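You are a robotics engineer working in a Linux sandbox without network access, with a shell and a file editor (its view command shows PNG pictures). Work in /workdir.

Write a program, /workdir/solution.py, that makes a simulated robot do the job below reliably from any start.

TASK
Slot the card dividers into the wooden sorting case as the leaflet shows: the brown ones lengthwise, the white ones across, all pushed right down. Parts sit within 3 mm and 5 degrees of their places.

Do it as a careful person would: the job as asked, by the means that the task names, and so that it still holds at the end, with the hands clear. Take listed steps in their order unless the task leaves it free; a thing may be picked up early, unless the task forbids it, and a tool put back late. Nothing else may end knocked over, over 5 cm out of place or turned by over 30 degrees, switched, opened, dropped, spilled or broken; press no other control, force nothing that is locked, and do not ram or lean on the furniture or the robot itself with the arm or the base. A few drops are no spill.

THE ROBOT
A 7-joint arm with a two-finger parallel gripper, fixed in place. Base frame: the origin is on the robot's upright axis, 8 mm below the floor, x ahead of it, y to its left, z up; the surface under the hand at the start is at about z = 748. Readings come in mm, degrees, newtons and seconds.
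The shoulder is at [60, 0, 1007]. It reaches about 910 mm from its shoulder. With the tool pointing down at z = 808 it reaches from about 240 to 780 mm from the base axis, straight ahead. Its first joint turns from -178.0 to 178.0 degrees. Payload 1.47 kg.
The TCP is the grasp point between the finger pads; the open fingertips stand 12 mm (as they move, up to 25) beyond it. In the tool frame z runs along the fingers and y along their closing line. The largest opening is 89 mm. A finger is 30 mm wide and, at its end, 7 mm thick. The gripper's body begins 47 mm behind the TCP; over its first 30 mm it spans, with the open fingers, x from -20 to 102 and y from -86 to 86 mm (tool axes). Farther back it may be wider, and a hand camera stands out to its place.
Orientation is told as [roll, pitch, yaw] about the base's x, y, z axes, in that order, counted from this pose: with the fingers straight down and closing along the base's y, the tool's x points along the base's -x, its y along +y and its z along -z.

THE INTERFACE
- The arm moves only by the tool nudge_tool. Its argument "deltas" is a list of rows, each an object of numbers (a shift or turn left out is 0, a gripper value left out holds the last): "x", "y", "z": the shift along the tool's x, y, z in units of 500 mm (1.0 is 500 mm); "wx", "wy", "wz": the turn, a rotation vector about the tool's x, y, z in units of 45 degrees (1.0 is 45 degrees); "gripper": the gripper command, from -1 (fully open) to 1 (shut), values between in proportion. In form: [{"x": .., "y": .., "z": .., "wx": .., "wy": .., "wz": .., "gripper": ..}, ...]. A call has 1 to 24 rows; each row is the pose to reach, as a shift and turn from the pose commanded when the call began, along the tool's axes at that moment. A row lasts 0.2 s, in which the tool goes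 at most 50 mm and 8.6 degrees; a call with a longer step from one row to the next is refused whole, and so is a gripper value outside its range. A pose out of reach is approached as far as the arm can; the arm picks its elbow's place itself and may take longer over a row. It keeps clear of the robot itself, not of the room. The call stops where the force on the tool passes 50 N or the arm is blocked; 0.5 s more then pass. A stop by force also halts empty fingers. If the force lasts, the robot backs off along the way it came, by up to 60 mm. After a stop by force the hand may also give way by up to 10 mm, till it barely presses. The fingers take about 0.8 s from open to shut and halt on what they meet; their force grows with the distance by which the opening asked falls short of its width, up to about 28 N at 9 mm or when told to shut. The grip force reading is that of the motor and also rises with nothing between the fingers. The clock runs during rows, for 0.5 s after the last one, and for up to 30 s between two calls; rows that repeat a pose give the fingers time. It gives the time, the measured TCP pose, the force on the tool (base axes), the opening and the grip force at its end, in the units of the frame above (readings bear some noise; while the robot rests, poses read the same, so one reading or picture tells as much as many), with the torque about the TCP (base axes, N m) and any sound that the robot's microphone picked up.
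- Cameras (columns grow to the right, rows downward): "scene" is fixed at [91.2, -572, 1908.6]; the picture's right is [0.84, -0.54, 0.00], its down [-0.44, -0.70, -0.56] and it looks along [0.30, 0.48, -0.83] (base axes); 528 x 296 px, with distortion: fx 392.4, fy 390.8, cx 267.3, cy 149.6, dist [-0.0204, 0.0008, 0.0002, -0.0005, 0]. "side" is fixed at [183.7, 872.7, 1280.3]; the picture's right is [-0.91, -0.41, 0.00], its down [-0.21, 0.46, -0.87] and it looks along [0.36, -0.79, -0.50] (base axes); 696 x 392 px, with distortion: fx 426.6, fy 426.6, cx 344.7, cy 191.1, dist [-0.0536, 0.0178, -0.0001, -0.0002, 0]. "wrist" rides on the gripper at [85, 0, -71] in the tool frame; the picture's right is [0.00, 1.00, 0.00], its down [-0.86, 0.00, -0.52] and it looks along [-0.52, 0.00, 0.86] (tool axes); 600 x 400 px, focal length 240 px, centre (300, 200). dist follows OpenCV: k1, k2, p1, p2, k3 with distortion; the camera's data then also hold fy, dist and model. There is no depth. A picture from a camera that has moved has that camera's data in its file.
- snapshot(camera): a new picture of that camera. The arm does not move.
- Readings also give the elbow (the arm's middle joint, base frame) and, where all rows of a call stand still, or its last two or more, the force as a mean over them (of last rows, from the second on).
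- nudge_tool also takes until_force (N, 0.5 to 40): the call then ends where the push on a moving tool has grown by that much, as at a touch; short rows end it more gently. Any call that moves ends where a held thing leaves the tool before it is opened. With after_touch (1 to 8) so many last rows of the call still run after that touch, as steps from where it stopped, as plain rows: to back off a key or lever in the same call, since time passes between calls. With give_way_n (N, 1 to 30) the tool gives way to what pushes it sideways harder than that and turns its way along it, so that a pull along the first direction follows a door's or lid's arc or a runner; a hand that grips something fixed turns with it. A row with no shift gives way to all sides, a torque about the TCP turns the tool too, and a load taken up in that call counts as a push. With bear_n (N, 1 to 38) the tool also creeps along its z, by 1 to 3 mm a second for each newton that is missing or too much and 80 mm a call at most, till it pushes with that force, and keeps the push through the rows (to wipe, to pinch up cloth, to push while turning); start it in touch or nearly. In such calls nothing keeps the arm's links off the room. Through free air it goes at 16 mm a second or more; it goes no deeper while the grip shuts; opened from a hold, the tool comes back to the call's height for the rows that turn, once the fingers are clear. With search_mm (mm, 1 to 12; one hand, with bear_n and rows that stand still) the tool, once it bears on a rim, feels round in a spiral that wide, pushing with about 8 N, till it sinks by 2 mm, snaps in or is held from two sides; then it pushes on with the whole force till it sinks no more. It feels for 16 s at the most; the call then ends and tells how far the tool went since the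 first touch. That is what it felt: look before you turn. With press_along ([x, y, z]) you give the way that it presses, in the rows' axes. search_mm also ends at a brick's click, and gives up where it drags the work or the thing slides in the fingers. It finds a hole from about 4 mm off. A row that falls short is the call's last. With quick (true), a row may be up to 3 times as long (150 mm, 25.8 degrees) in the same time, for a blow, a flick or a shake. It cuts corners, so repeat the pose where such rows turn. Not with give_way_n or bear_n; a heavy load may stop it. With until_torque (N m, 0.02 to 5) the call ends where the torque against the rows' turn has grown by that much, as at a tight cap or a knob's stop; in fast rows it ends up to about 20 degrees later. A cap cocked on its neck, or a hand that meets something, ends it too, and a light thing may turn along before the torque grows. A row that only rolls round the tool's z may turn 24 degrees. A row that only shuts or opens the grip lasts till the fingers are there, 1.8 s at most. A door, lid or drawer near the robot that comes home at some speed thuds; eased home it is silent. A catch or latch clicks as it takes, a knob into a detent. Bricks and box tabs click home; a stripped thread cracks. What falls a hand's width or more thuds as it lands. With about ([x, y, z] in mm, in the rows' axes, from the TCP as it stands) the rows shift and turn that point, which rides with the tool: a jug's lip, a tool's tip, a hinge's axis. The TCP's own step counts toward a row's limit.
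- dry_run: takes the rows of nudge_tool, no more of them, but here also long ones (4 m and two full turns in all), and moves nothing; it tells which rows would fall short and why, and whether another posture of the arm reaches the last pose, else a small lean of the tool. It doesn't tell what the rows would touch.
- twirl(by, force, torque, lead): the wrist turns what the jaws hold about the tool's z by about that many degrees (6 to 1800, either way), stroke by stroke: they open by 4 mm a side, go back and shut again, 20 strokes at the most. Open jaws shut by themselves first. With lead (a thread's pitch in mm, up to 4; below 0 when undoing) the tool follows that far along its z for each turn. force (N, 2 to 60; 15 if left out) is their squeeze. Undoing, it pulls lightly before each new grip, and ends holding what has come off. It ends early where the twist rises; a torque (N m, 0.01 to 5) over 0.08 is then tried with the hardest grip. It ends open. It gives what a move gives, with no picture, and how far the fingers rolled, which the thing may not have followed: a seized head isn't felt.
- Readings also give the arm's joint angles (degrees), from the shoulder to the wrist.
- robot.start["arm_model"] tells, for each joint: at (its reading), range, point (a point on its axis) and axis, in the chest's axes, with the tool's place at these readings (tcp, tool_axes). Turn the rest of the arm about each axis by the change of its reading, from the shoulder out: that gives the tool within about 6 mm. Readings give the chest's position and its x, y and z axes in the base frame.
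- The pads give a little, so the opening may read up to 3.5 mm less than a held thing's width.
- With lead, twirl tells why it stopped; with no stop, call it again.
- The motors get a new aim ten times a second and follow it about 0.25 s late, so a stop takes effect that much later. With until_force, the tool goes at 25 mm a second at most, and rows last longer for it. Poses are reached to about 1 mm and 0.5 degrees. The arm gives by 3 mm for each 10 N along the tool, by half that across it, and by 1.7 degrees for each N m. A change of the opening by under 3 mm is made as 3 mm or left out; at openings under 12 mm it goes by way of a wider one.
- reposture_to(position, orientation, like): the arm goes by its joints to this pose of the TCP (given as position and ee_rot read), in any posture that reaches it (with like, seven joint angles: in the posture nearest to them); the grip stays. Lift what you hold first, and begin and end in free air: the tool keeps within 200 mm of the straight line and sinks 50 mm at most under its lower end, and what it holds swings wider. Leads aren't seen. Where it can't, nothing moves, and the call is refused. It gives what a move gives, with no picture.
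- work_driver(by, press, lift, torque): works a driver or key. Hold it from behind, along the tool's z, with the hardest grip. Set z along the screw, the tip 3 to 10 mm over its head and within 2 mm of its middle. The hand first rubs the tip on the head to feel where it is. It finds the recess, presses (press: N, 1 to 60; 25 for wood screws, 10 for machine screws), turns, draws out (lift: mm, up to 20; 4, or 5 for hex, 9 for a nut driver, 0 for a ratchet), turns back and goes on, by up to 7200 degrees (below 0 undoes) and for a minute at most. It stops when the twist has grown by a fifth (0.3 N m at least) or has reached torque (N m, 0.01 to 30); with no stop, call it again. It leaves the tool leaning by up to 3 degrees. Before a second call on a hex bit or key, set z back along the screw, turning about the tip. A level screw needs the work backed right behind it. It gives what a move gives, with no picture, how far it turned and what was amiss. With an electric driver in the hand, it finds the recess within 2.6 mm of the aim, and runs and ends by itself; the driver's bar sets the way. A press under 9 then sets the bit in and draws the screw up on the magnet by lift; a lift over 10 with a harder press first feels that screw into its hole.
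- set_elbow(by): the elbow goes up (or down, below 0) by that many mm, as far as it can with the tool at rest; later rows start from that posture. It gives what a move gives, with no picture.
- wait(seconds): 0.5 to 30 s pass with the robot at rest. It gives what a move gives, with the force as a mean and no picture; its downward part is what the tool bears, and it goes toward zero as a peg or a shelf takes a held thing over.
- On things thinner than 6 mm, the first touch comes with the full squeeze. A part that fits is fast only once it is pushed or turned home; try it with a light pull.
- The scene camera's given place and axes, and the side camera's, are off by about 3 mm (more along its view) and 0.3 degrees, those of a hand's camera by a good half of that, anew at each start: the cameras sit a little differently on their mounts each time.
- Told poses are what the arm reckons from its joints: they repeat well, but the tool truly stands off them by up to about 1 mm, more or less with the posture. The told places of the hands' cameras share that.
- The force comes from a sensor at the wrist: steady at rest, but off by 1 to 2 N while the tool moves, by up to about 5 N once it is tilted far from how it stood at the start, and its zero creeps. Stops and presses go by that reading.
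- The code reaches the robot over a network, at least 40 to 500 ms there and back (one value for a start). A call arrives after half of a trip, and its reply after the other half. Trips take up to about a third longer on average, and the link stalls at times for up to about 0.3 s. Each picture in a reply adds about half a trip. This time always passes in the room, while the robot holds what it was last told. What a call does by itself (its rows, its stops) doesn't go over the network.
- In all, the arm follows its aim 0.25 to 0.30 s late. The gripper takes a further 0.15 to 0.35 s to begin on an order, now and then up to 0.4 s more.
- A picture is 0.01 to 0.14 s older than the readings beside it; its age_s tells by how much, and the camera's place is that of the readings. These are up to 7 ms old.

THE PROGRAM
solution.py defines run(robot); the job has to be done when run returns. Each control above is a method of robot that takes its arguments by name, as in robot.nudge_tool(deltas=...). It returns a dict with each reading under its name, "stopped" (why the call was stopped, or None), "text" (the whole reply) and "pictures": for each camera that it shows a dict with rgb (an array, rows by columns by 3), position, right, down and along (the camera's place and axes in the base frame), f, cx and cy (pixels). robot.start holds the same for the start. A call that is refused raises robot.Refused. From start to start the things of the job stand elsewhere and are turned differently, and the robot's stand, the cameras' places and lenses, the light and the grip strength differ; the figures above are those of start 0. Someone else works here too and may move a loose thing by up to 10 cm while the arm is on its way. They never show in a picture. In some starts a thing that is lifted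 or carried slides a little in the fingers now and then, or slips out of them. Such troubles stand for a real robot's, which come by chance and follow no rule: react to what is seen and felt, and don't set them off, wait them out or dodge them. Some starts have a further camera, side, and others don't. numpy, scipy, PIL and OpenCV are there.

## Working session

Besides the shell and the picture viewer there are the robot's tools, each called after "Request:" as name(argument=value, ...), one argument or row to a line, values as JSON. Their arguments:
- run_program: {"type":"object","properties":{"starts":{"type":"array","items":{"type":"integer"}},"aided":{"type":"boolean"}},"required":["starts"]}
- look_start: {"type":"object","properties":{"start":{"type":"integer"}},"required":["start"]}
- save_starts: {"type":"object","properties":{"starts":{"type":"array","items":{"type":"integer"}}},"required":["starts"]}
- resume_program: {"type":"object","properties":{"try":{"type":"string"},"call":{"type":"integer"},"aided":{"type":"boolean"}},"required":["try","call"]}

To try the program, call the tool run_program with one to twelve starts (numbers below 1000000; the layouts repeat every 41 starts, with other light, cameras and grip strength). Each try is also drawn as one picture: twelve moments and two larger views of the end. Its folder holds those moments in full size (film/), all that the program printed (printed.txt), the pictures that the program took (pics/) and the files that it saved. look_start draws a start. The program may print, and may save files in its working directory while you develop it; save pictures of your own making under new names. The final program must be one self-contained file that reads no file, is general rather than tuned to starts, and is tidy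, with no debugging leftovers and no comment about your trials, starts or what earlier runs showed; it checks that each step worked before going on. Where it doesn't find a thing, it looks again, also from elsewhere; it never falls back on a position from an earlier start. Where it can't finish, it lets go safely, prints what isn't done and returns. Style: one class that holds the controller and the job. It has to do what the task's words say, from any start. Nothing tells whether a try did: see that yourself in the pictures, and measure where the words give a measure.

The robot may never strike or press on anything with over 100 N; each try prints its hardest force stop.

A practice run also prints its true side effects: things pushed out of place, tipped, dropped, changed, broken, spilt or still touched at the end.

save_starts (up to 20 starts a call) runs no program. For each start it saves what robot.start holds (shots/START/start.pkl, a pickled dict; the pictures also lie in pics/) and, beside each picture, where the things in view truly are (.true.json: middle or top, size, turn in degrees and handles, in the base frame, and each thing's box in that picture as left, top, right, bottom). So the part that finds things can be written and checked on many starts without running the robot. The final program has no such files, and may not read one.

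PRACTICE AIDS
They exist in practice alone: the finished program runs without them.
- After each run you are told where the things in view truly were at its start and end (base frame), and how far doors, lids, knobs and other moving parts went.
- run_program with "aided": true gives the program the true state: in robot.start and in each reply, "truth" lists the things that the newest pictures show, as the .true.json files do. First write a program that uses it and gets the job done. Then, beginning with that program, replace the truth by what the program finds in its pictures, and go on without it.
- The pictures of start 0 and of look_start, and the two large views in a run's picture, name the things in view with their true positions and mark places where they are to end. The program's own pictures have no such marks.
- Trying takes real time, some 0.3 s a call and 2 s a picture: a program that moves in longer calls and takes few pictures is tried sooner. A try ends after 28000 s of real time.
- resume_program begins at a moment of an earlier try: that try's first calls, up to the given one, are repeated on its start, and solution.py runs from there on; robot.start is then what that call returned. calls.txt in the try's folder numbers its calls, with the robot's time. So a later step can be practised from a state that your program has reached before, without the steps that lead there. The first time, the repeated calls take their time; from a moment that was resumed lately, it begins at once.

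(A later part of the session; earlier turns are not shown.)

Request:
run_program(
  starts=[40,44,45,46,47,48,49,50,51,52,53,54],
  aided=false,
)

```text
start 40: the program ran to its end; ended at 509 s after 273 calls; force stops 0; side effects: none; picture: runs/032_start40/film.png
truly, at the start (base frame, mm): wooden sorting case middle [489.0, 198.0, 766.0], turned -158.0 degrees; long divider middle [437.0, 550.0, 780.0], turned 1.0 degrees; long divider middle [438.0, 510.0, 780.0], turned 1.0 degrees; long divider middle [439.0, 470.0, 780.0], turned 1.0 degrees; long divider middle [439.0, 430.0, 780.0], turned 1.0 degrees; short divider middle [521.0, -14.0, 780.0], turned -7.0 degrees; short divider middle [517.0, -51.0, 780.0], turned -7.0 degrees; short divider middle [512.0, -89.0, 780.0], turned -7.0 degrees; short divider middle [508.0, -127.0, 780.0], turned -7.0 degrees; short divider middle [504.0, -165.0, 780.0], turned -7.0 degrees; short divider middle [499.0, -202.0, 780.0], turned -7.0 degrees; short divider rack middle [510.0, -108.0, 755.0], turned -97.0 degrees
truly, at the end (base frame, mm): wooden sorting case middle [488.0, 198.0, 766.0], turned -158.0 degrees; long divider middle [510.0, 142.0, 778.0], turned 22.0 degrees; long divider middle [496.0, 179.0, 778.0], turned 22.0 degrees; long divider middle [481.0, 216.0, 778.0], turned 22.0 degrees; long divider middle [466.0, 253.0, 778.0], turned 22.0 degrees; short divider middle [395.0, 160.0, 778.0], turned 112.0 degrees; short divider middle [432.0, 175.0, 778.0], turned 112.0 degrees; short divider middle [470.0, 190.0, 778.0], turned 111.0 degrees; short divider middle [506.0, 206.0, 778.0], turned 112.0 degrees; short divider middle [543.0, 220.0, 778.0], turned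 112.0 degrees; short divider middle [581.0, 235.0, 778.0], turned 112.0 degrees; divider leaflet middle [819.0, 125.0, 874.0], turned -87.0 degrees; long divider rack middle [438.0, 490.0, 755.0], turned -89.0 degrees

start 44: the program ran to its end; ended at 447 s after 272 calls; force stops 0; side effects: none; picture: runs/032_start44/film.png
truly, at the start (base frame, mm): wooden sorting case middle [602.0, 264.0, 774.0], turned -74.0 degrees; long divider middle [536.0, 615.0, 788.0], turned -3.0 degrees; long divider middle [534.0, 575.0, 788.0], turned -3.0 degrees; long divider middle [532.0, 535.0, 788.0], turned -3.0 degrees; long divider middle [530.0, 495.0, 788.0], turned -3.0 degrees; short divider middle [608.0, 53.0, 788.0], turned 13.0 degrees; short divider middle [617.0, 16.0, 788.0], turned 13.0 degrees; short divider middle [625.0, -21.0, 788.0], turned 13.0 degrees; short divider middle [634.0, -58.0, 788.0], turned 13.0 degrees; short divider middle [642.0, -95.0, 788.0], turned 13.0 degrees; short divider middle [650.0, -132.0, 788.0], turned 13.0 degrees; short divider rack middle [629.0, -39.0, 763.0], turned -77.0 degrees
truly, at the end (base frame, mm): wooden sorting case middle [603.0, 264.0, 774.0], turned -74.0 degrees; long divider middle [661.0, 281.0, 786.0], turned -74.0 degrees; long divider middle [623.0, 270.0, 786.0], turned 106.0 degrees; long divider middle [584.0, 259.0, 786.0], turned 106.0 degrees; long divider middle [546.0, 248.0, 786.0], turned 106.0 degrees; short divider middle [631.0, 168.0, 786.0], turned 16.0 degrees; short divider middle [620.0, 206.0, 786.0], turned 16.0 degrees; short divider middle [610.0, 245.0, 786.0], turned 16.0 degrees; short divider middle [598.0, 284.0, 786.0], turned 16.0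 degrees; short divider middle [587.0, 322.0, 786.0], turned 16.0 degrees; short divider middle [576.0, 361.0, 786.0], turned 16.0 degrees; long divider rack middle [533.0, 554.0, 763.0], turned -93.0 degrees; divider leaflet middle [902.0, 329.0, 881.0], turned -72.0 degrees

start 45: the program ran to its end; ended at 466 s after 272 calls; force stops 0; side effects: none; picture: runs/032_start45/film.png
truly, at the start (base frame, mm): wooden sorting case middle [535.0, 288.0, 764.0], turned -177.0 degrees; long divider middle [428.0, 576.0, 778.0], turned 9.0 degrees; long divider middle [434.0, 536.0, 778.0], turned 9.0 degrees; long divider middle [440.0, 497.0, 778.0], turned 9.0 degrees; long divider middle [446.0, 457.0, 778.0], turned 9.0 degrees; short divider middle [523.0, 48.0, 778.0], turned 17.0 degrees; short divider middle [534.0, 11.0, 778.0], turned 17.0 degrees; short divider middle [545.0, -25.0, 778.0], turned 17.0 degrees; short divider middle [556.0, -62.0, 778.0], turned 17.0 degrees; short divider middle [567.0, -98.0, 778.0], turned 17.0 degrees; short divider middle [577.0, -134.0, 778.0], turned 17.0 degrees; long divider rack middle [437.0, 516.0, 753.0], turned -81.0 degrees
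truly, at the end (base frame, mm): wooden sorting case middle [536.0, 289.0, 764.0], turned -177.0 degrees; long divider middle [539.0, 229.0, 776.0], turned 3.0 degrees; long divider middle [537.0, 269.0, 776.0], turned 3.0 degrees; long divider middle [534.0, 309.0, 776.0], turned 3.0 degrees; long divider middle [532.0, 349.0, 776.0], turned 3.0 degrees; short divider middle [435.0, 284.0, 776.0], turned 93.0 degrees; short divider middle [475.0, 286.0, 776.0], turned 93.0 degrees; short divider middle [515.0, 288.0, 776.0], turned 93.0 degrees; short divider middle [555.0, 290.0, 776.0], turned 93.0 degrees; short divider middle [595.0, 292.0, 776.0], turned 93.0 degrees; short divider middle [635.0, 294.0, 776.0], turned 93.0 degrees; divider leaflet middle [824.0, 240.0, 872.0], turned -82.0 degrees

start 46: the program ran to its end; ended at 474 s after 272 calls; force stops 0; side effects: none; picture: runs/032_start46/film.png
truly, at the start (base frame, mm): wooden sorting case middle [465.0, 452.0, 756.0], turned -138.0 degrees; long divider middle [245.0, 721.0, 770.0], turned 51.0 degrees; long divider middle [276.0, 696.0, 770.0], turned 51.0 degrees; long divider middle [307.0, 671.0, 770.0], turned 51.0 degrees; long divider middle [338.0, 647.0, 770.0], turned 51.0 degrees; short divider middle [587.0, 301.0, 770.0], turned 37.0 degrees; short divider middle [610.0, 271.0, 770.0], turned 37.0 degrees; short divider middle [633.0, 241.0, 770.0], turned 37.0 degrees; short divider middle [656.0, 211.0, 770.0], turned 37.0 degrees; short divider middle [679.0, 181.0, 770.0], turned 37.0 degrees; short divider middle [703.0, 150.0, 770.0], turned 37.0 degrees; short divider rack middle [645.0, 226.0, 745.0], turned -53.0 degrees
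truly, at the end (base frame, mm): wooden sorting case middle [466.0, 453.0, 756.0], turned -138.0 degrees; long divider middle [507.0, 409.0, 768.0], turned 42.0 degrees; long divider middle [480.0, 438.0, 768.0], turned 42.0 degrees; long divider middle [453.0, 468.0, 768.0], turned 42.0 degrees; long divider middle [426.0, 497.0, 768.0], turned 42.0 degrees; short divider middle [392.0, 386.0, 768.0], turned 132.0 degrees; short divider middle [422.0, 413.0, 768.0], turned 132.0 degrees; short divider middle [451.0, 439.0, 768.0], turned 132.0 degrees; short divider middle [482.0, 466.0, 768.0], turned 132.0 degrees; short divider middle [511.0, 494.0, 768.0], turned 132.0 degrees; short divider middle [541.0, 520.0, 768.0], turned 132.0 degrees; divider leaflet middle [749.0, 624.0, 864.0], turned -55.0 degrees; short divider rack middle [645.0, 226.0, 745.0], turned -52.0 degrees; long divider rack middle [291.0, 684.0, 745.0], turned -38.0 degrees

start 47: the program ran to its end; ended at 446 s after 273 calls; force stops 0; side effects: none; picture: runs/032_start47/film.png
truly, at the start (base frame, mm): wooden sorting case middle [439.0, 241.0, 757.0], turned -82.0 degrees; long divider middle [381.0, 585.0, 771.0], turned -4.0 degrees; long divider middle [378.0, 545.0, 771.0], turned -4.0 degrees; long divider middle [376.0, 505.0, 771.0], turned -4.0 degrees; long divider middle [373.0, 466.0, 771.0], turned -4.0 degrees; short divider middle [466.0, 25.0, 771.0], turned 14.0 degrees; short divider middle [475.0, -12.0, 771.0], turned 14.0 degrees; short divider middle [484.0, -48.0, 771.0], turned 14.0 degrees; short divider middle [494.0, -85.0, 771.0], turned 14.0 degrees; short divider middle [503.0, -122.0, 771.0], turned 14.0 degrees;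 short divider middle [512.0, -159.0, 771.0], turned 14.0 degrees; short divider rack middle [489.0, -67.0, 746.0], turned -76.0 degrees
truly, at the end (base frame, mm): wooden sorting case middle [440.0, 241.0, 757.0], turned -82.0 degrees; long divider middle [500.0, 250.0, 769.0], turned 98.0 degrees; long divider middle [460.0, 245.0, 769.0], turned 98.0 degrees; long divider middle [421.0, 239.0, 769.0], turned 98.0 degrees; long divider middle [381.0, 234.0, 769.0], turned 98.0 degrees; short divider middle [454.0, 142.0, 769.0], turned 8.0 degrees; short divider middle [448.0, 182.0, 769.0], turned 8.0 degrees; short divider middle [443.0, 222.0, 769.0], turned 8.0 degrees; short divider middle [438.0, 261.0, 769.0], turned 8.0 degrees; short divider middle [432.0, 302.0, 769.0], turned 8.0 degrees; short divider middle [427.0, 341.0, 769.0], turned 8.0 degrees; long divider rack middle [377.0, 525.0, 746.0], turned -94.0 degrees

start 48: the program ran to its end; ended at 480 s after 275 calls; force stops 0; side effects: none; picture: runs/032_start48/film.png
truly, at the start (base frame, mm): wooden sorting case middle [267.0, 572.0, 760.0], turned -115.0 degrees; long divider middle [-8.0, 787.0, 774.0], turned 38.0 degrees; long divider middle [16.0, 756.0, 774.0], turned 38.0 degrees; long divider middle [40.0, 724.0, 774.0], turned 38.0 degrees; long divider middle [65.0, 692.0, 774.0], turned 38.0 degrees; short divider middle [461.0, 476.0, 774.0], turned 60.0 degrees; short divider middle [494.0, 458.0, 774.0], turned 60.0 degrees; short divider middle [527.0, 439.0, 774.0], turned 60.0 degrees; short divider middle [560.0, 420.0, 774.0], turned 60.0 degrees; short divider middle [593.0, 401.0, 774.0], turned 60.0 degrees; short divider middle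 [626.0, 382.0, 774.0], turned 60.0 degrees; long divider rack middle [28.0, 740.0, 749.0], turned -52.0 degrees
truly, at the end (base frame, mm): wooden sorting case middle [266.0, 573.0, 760.0], turned -115.0 degrees; long divider middle [320.0, 548.0, 772.0], turned 65.0 degrees; long divider middle [284.0, 565.0, 772.0], turned 65.0 degrees; long divider middle [248.0, 582.0, 772.0], turned 65.0 degrees; long divider middle [212.0, 599.0, 772.0], turned 65.0 degrees; short divider middle [223.0, 483.0, 772.0], turned 155.0 degrees; short divider middle [240.0, 519.0, 772.0], turned 155.0 degrees; short divider middle [257.0, 555.0, 772.0], turned 155.0 degrees; short divider middle [274.0, 592.0, 772.0], turned 155.0 degrees; short divider middle [291.0, 628.0, 772.0], turned 155.0 degrees; short divider middle [308.0, 665.0, 772.0], turned 155.0 degrees; divider leaflet middle [510.0, 812.0, 867.0], turned -26.0 degrees; long divider rack middle [28.0, 740.0, 749.0], turned -52.0 degrees; short divider rack middle [544.0, 429.0, 749.0], turned -30.0 degrees

start 49: the program ran to its end; ended at 439 s after 266 calls; force stops 0; side effects: none; picture: runs/032_start49/film.png
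truly, at the start (base frame, mm): wooden sorting case middle [378.0, 388.0, 772.0], turned 20.0 degrees; long divider middle [174.0, 649.0, 786.0], turned 48.0 degrees; long divider middle [204.0, 622.0, 786.0], turned 48.0 degrees; long divider middle [234.0, 596.0, 786.0], turned 48.0 degrees; long divider middle [264.0, 569.0, 786.0], turned 48.0 degrees; short divider middle [559.0, 267.0, 786.0], turned 30.0 degrees; short divider middle [578.0, 234.0, 786.0], turned 30.0 degrees; short divider middle [597.0, 201.0, 786.0], turned 30.0 degrees; short divider middle [615.0, 168.0, 786.0], turned 30.0 degrees; short divider middle [634.0, 135.0, 786.0], turned 30.0 degrees; short divider middle [653.0, 102.0, 786.0], turned 30.0 degrees; short divider rack middle [606.0, 184.0, 761.0], turned -60.0 degrees
truly, at the end (base frame, mm): wooden sorting case middle [378.0, 388.0, 772.0], turned 20.0 degrees; long divider middle [399.0, 332.0, 784.0], turned 20.0 degrees; long divider middle [385.0, 369.0, 784.0], turned 20.0 degrees; long divider middle [371.0, 407.0, 784.0], turned 20.0 degrees; long divider middle [357.0, 444.0, 784.0], turned 20.0 degrees; short divider middle [284.0, 354.0, 784.0], turned 110.0 degrees; short divider middle [321.0, 368.0, 784.0], turned 110.0 degrees; short divider middle [359.0, 381.0, 784.0], turned 110.0 degrees; short divider middle [397.0, 394.0, 784.0], turned 110.0 degrees; short divider middle [434.0, 409.0, 784.0], turned 110.0 degrees; short divider middle [472.0, 423.0, 784.0], turned 111.0 degrees; divider leaflet middle [655.0, 559.0, 879.0], turned -44.0 degrees; short divider rack middle [606.0, 184.0, 761.0], turned -60.0 degrees

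start 50: the program ran to its end; ended at 1564 s after 738 calls; force stops 0; side effects: none; picture: runs/032_start50/film.png
truly, at the start (base frame, mm): wooden sorting case middle [358.0, 397.0, 757.0], turned -41.0 degrees; long divider middle [80.0, 635.0, 771.0], turned 54.0 degrees; long divider middle [113.0, 612.0, 771.0], turned 54.0 degrees; long divider middle [145.0, 588.0, 771.0], turned 54.0 degrees; long divider middle [178.0, 565.0, 771.0], turned 54.0 degrees; short divider middle [460.0, 214.0, 771.0], turned 44.0 degrees; short divider middle [487.0, 187.0, 771.0], turned 44.0 degrees; short divider middle [513.0, 160.0, 771.0], turned 44.0 degrees; short divider middle [540.0, 133.0, 771.0], turned 44.0 degrees; short divider middle [566.0, 106.0, 771.0], turned 44.0 degrees; short divider middle [593.0, 79.0, 771.0], turned 44.0 degrees; divider leaflet middle [620.0, 509.0, 865.0], turned -52.0 degrees; short divider rack middle [526.0, 147.0, 746.0], turned -46.0 degrees
truly, at the end (base frame, mm): wooden sorting case middle [373.0, 382.0, 757.0], turned -42.0 degrees; long divider middle [414.0, 426.0, 769.0], turned 138.0 degrees; long divider middle [387.0, 396.0, 769.0], turned 138.0 degrees; long divider middle [360.0, 367.0, 769.0], turned 138.0 degrees; long divider middle [333.0, 337.0, 769.0], turned 138.0 degrees; short divider middle [447.0, 314.0, 769.0], turned 48.0 degrees; short divider middle [417.0, 341.0, 769.0], turned 47.0 degrees; short divider middle [388.0, 368.0, 769.0], turned 47.0 degrees; short divider middle [359.0, 395.0, 769.0], turned 48.0 degrees; short divider middle [329.0, 422.0, 769.0], turned 48.0 degrees; short divider middle [300.0, 449.0, 769.0], turned 48.0 degrees; long divider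 rack middle [102.0, 623.0, 746.0], turned -36.0 degrees; divider leaflet middle [620.0, 509.0, 865.0], turned -52.0 degrees

start 51: the program ran to its end; ended at 539 s after 267 calls; force stops 0; side effects: none; picture: runs/032_start51/film.png
truly, at the start (base frame, mm): wooden sorting case middle [431.0, 106.0, 768.0], turned 173.0 degrees; long divider middle [531.0, 417.0, 782.0], turned -7.0 degrees; long divider middle [526.0, 377.0, 782.0], turned -7.0 degrees; long divider middle [521.0, 337.0, 782.0], turned -7.0 degrees; long divider middle [516.0, 298.0, 782.0], turned -7.0 degrees; short divider middle [417.0, -86.0, 782.0], turned -11.0 degrees; short divider middle [409.0, -123.0, 782.0], turned -11.0 degrees; short divider middle [402.0, -161.0, 782.0], turned -11.0 degrees; short divider middle [395.0, -198.0, 782.0], turned -11.0 degrees; short divider middle [387.0, -235.0, 782.0], turned -11.0 degrees; short divider middle [380.0, -273.0, 782.0], turned -11.0 degrees; long divider rack middle [524.0, 357.0, 757.0], turned -97.0 degrees
truly, at the end (base frame, mm): wooden sorting case middle [432.0, 106.0, 768.0], turned 173.0 degrees; long divider middle [439.0, 165.0, 780.0], turned -7.0 degrees; long divider middle [434.0, 126.0, 780.0], turned -7.0 degrees; long divider middle [429.0, 86.0, 780.0], turned -7.0 degrees; long divider middle [424.0, 46.0, 780.0], turned -7.0 degrees; short divider middle [531.0, 94.0, 780.0], turned 83.0 degrees; short divider middle [491.0, 99.0, 780.0], turned 83.0 degrees; short divider middle [451.0, 103.0, 780.0], turned 83.0 degrees; short divider middle [411.0, 108.0, 780.0], turned 83.0 degrees; short divider middle [371.0, 113.0, 780.0], turned 83.0 degrees; short divider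 middle [332.0, 118.0, 780.0], turned 83.0 degrees

start 52: the program ran to its end; ended at 427 s after 267 calls; force stops 0; side effects: none; picture: runs/032_start52/film.png
truly, at the start (base frame, mm): wooden sorting case middle [320.0, 470.0, 767.0], turned -58.0 degrees; long divider middle [117.0, 737.0, 781.0], turned 39.0 degrees; long divider middle [143.0, 706.0, 781.0], turned 39.0 degrees; long divider middle [168.0, 675.0, 781.0], turned 39.0 degrees; long divider middle [193.0, 644.0, 781.0], turned 39.0 degrees; short divider middle [423.0, 301.0, 781.0], turned 37.0 degrees; short divider middle [446.0, 270.0, 781.0], turned 37.0 degrees; short divider middle [469.0, 240.0, 781.0], turned 37.0 degrees; short divider middle [492.0, 209.0, 781.0], turned 37.0 degrees; short divider middle [514.0, 179.0, 781.0], turned 37.0 degrees; short divider middle [537.0, 148.0, 781.0], turned 37.0 degrees; long divider rack middle [155.0, 690.0, 756.0], turned -51.0 degrees
truly, at the end (base frame, mm): wooden sorting case middle [320.0, 471.0, 767.0], turned -58.0 degrees; long divider middle [371.0, 502.0, 779.0], turned 122.0 degrees; long divider middle [337.0, 481.0, 779.0], turned 122.0 degrees; long divider middle [303.0, 461.0, 779.0], turned 122.0 degrees; long divider middle [269.0, 440.0, 779.0], turned 122.0 degrees; short divider middle [373.0, 386.0, 779.0], turned 32.0 degrees; short divider middle [352.0, 420.0, 780.0], turned 32.0 degrees; short divider middle [330.0, 454.0, 780.0], turned 32.0 degrees; short divider middle [310.0, 488.0, 779.0], turned 32.0 degrees; short divider middle [289.0, 522.0, 779.0], turned 32.0 degrees; short divider middle [268.0, 556.0, 779.0], turned 31.0 degrees; long divider rack middle [155.0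, 691.0, 756.0], turned -50.0 degrees; divider leaflet middle [586.0, 647.0, 875.0], turned -51.0 degrees

start 53: the program ran to its end; ended at 505 s after 271 calls; force stops 0; side effects: none; picture: runs/032_start53/film.png
truly, at the start (base frame, mm): wooden sorting case middle [460.0, 51.0, 775.0], turned -83.0 degrees; long divider middle [456.0, 399.0, 789.0], turned 5.0 degrees; long divider middle [459.0, 359.0, 789.0], turned 5.0 degrees; long divider middle [462.0, 319.0, 789.0], turned 5.0 degrees; long divider middle [466.0, 280.0, 789.0], turned 5.0 degrees; short divider middle [491.0, -153.0, 789.0], turned -2.0 degrees; short divider middle [490.0, -191.0, 789.0], turned -2.0 degrees; short divider middle [489.0, -229.0, 789.0], turned -2.0 degrees; short divider middle [488.0, -267.0, 789.0], turned -2.0 degrees; short divider middle [487.0, -305.0, 789.0], turned -2.0 degrees; short divider middle [486.0, -343.0, 789.0], turned -2.0 degrees; short divider rack middle [489.0, -248.0, 764.0], turned -92.0 degrees; divider leaflet middle [788.0, -29.0, 883.0], turned -102.0 degrees
truly, at the end (base frame, mm): wooden sorting case middle [461.0, 51.0, 775.0], turned -83.0 degrees; long divider middle [521.0, 58.0, 787.0], turned 97.0 degrees; long divider middle [481.0, 54.0, 787.0], turned 97.0 degrees; long divider middle [441.0, 49.0, 787.0], turned 97.0 degrees; long divider middle [402.0, 44.0, 787.0], turned 97.0 degrees; short divider middle [473.0, -48.0, 787.0], turned 7.0 degrees; short divider middle [468.0, -9.0, 787.0], turned 7.0 degrees; short divider middle [464.0, 31.0, 787.0], turned 7.0 degrees; short divider middle [458.0, 71.0, 787.0], turned 7.0 degrees; short divider middle [454.0, 111.0, 787.0], turned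 7.0 degrees; short divider middle [450.0, 150.0, 787.0], turned 7.0 degrees; long divider rack middle [461.0, 339.0, 764.0], turned -85.0 degrees

start 54: the program ran to its end; ended at 453 s after 267 calls; force stops 0; side effects: none; picture: runs/032_start54/film.png
truly, at the start (base frame, mm): wooden sorting case middle [549.0, 284.0, 766.0], turned -158.0 degrees; long divider middle [466.0, 612.0, 780.0], turned 26.0 degrees; long divider middle [483.0, 576.0, 780.0], turned 26.0 degrees; long divider middle [500.0, 540.0, 780.0], turned 26.0 degrees; long divider middle [518.0, 504.0, 780.0], turned 26.0 degrees; short divider middle [582.0, 57.0, 780.0], turned 13.0 degrees; short divider middle [590.0, 20.0, 780.0], turned 13.0 degrees; short divider middle [599.0, -17.0, 780.0], turned 13.0 degrees; short divider middle [607.0, -54.0, 780.0], turned 13.0 degrees; short divider middle [616.0, -91.0, 780.0], turned 13.0 degrees; short divider middle [625.0, -128.0, 780.0], turned 13.0 degrees
truly, at the end (base frame, mm): wooden sorting case middle [550.0, 285.0, 766.0], turned -158.0 degrees; long divider middle [574.0, 229.0, 778.0], turned 22.0 degrees; long divider middle [559.0, 266.0, 778.0], turned 22.0 degrees; long divider middle [544.0, 303.0, 778.0], turned 22.0 degrees; long divider middle [529.0, 340.0, 778.0], turned 22.0 degrees; short divider middle [458.0, 248.0, 778.0], turned 112.0 degrees; short divider middle [495.0, 262.0, 778.0], turned 112.0 degrees; short divider middle [532.0, 277.0, 778.0], turned 112.0 degrees; short divider middle [570.0, 291.0, 778.0], turned 112.0 degrees; short divider middle [607.0, 306.0, 778.0], turned 111.0 degrees; short divider middle [644.0, 322.0, 778.0], turned 112.0 degrees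; divider leaflet middle [913.0, 223.0, 874.0], turned -69.0 degrees; long divider rack middle [492.0, 558.0, 755.0], turned -64.0 degrees
```

```bash
cd /workdir && cp solution.py final_032.py && ls runs/032_start50 && wc -c runs/032_start*/printed.txt && cat > chk.py <<'E'
import numpy as np
D={
40:((488,198,766,-158),[(510,142,778,22),(496,179,778,22),(481,216,778,22),(466,253,778,22)],[(395,160,778,112),(432,175,778,112),(470,190,778,111),(506,206,778,112),(543,220,778,112),(581,235,778,112)]),
44:((603,264,774,-74),[(661,281,786,-74),(623,270,786,106),(584,259,786,106),(546,248,786,106)],[(631,168,786,16),(620,206,786,16),(610,245,786,16),(598,284,786,16),(587,322,786,16),(576,361,786,16)]),
45:((536,289,764,-177),[(539,229,776,3),(537,269,776,3),(534,309,776,3),(532,349,776,3)],[(435,284,776,93),(475,286,776,93),(515,288,776,93),(555,290,776,93),(595,292,776,93),(635,294,776,93)]),
46:((466,453,756,-138),[(507,409,768,42),(480,438,768,42),(453,468,768,42),(426,497,768,42)],[(392,386,768,132),(422,413,768,132),(451,439,768,132),(482,466,768,132),(511,494,768,132),(541,520,768,132)]),
47:((440,241,757,-82),[(500,250,769,98),(460,245,769,98),(421,239,769,98),(381,234,769,98)],[(454,142,769,8),(448,182,769,8),(443,222,769,8),(438,261,769,8),(432,302,769,8),(427,341,769,8)]),
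48:((266,573,760,-115),[(320,548,772,65),(284,565,772,65),(248,582,772,65),(212,599,772,65)],[(223,483,772,155),(240,519,772,155),(257,555,772,155),(274,592,772,155),(291,628,772,155),(308,665,772,155)]),
49:((378,388,772,20),[(399,332,784,20),(385,369,784,20),(371,407,784,20),(357,444,784,20)],[(284,354,784,110),(321,368,784,110),(359,381,784,110),(397,394,784,110),(434,409,784,110),(472,423,784,111)]),
50:((373,382,757,-42),[(414,426,769,138),(387,396,769,138),(360,367,769,138),(333,337,769,138)],[(447,314,769,48),(417,341,769,47),(388,368,769,47),(359,395,769,48),(329,422,769,48),(300,449,769,48)]),
51:((432,106,768,173),[(439,165,780,-7),(434,126,780,-7),(429,86,780,-7),(424,46,780,-7)],[(531,94,780,83),(491,99,780,83),(451,103,780,83),(411,108,780,83),(371,113,780,83),(332,118,780,83)]),
52:((320,471,767,-58),[(371,502,779,122),(337,481,779,122),(303,461,779,122),(269,440,779,122)],[(373,386,779,32),(352,420,780,32),(330,454,780,32),(310,488,779,32),(289,522,779,32),(268,556,779,31)]),
53:((461,51,775,-83),[(521,58,787,97),(481,54,787,97),(441,49,787,97),(402,44,787,97)],[(473,-48,787,7),(468,-9,787,7),(464,31,787,7),(458,71,787,7),(454,111,787,7),(450,150,787,7)]),
54:((550,285,766,-158),[(574,229,778,22),(559,266,778,22),(544,303,778,22),(529,340,778,22)],[(458,248,778,112),(495,262,778,112),(532,277,778,112),(570,291,778,112),(607,306,778,111),(644,322,778,112)]),
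}
for s,(c,B,W) in D.items():
    a=np.radians(c[3]); R=np.array([[np.cos(a),np.sin(a),0],[-np.sin(a),np.cos(a),0],[0,0,1]])
    e=[];t=[]
    for cards,seats,ang in ((B,[(0,y,12) for y in(-60,-20,20,60)],0),(W,[(x,0,12) for x in range(-100,101,40)],90)):
        used=set()
        for k in cards:
            d=np.linalg.norm(R@(np.array(k[:3])-c[:3])-np.array(seats),axis=1); used.add(d.argmin()); e.append(d.min()); t.append(abs((k[3]-c[3]-ang+90)%180-90))
        assert len(used)==len(seats)
    print(s,'worst %.1f mm, %d deg'%(max(e),max(t)))
E
python3 chk.py; head -5 runs/032_start50/calls.txt
```

```text
calls.txt
film
film.png
pics
printed.txt
solution.py
0 runs/032_start40/printed.txt
0 runs/032_start44/printed.txt
0 runs/032_start45/printed.txt
0 runs/032_start46/printed.txt
0 runs/032_start47/printed.txt
0 runs/032_start48/printed.txt
0 runs/032_start49/printed.txt
0 runs/032_start50/printed.txt
0 runs/032_start51/printed.txt
0 runs/032_start52/printed.txt
0 runs/032_start53/printed.txt
0 runs/032_start54/printed.txt
0 total
40 worst 0.8 mm, 1 deg
44 worst 1.5 mm, 0 deg
45 worst 1.2 mm, 0 deg
46 worst 1.2 mm, 0 deg
47 worst 1.6 mm, 0 deg
48 worst 1.4 mm, 0 deg
49 worst 0.9 mm, 1 deg
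50 worst 1.3 mm, 1 deg
51 worst 1.5 mm, 0 deg
52 worst 1.2 mm, 1 deg
53 worst 1.2 mm, 0 deg
54 worst 2.1 mm, 1 deg
1 0.9 s nudge_tool
2 6.2 s nudge_tool
3 7.3 s nudge_tool
4 7.7 s snapshot
5 11.4 s nudge_tool
```

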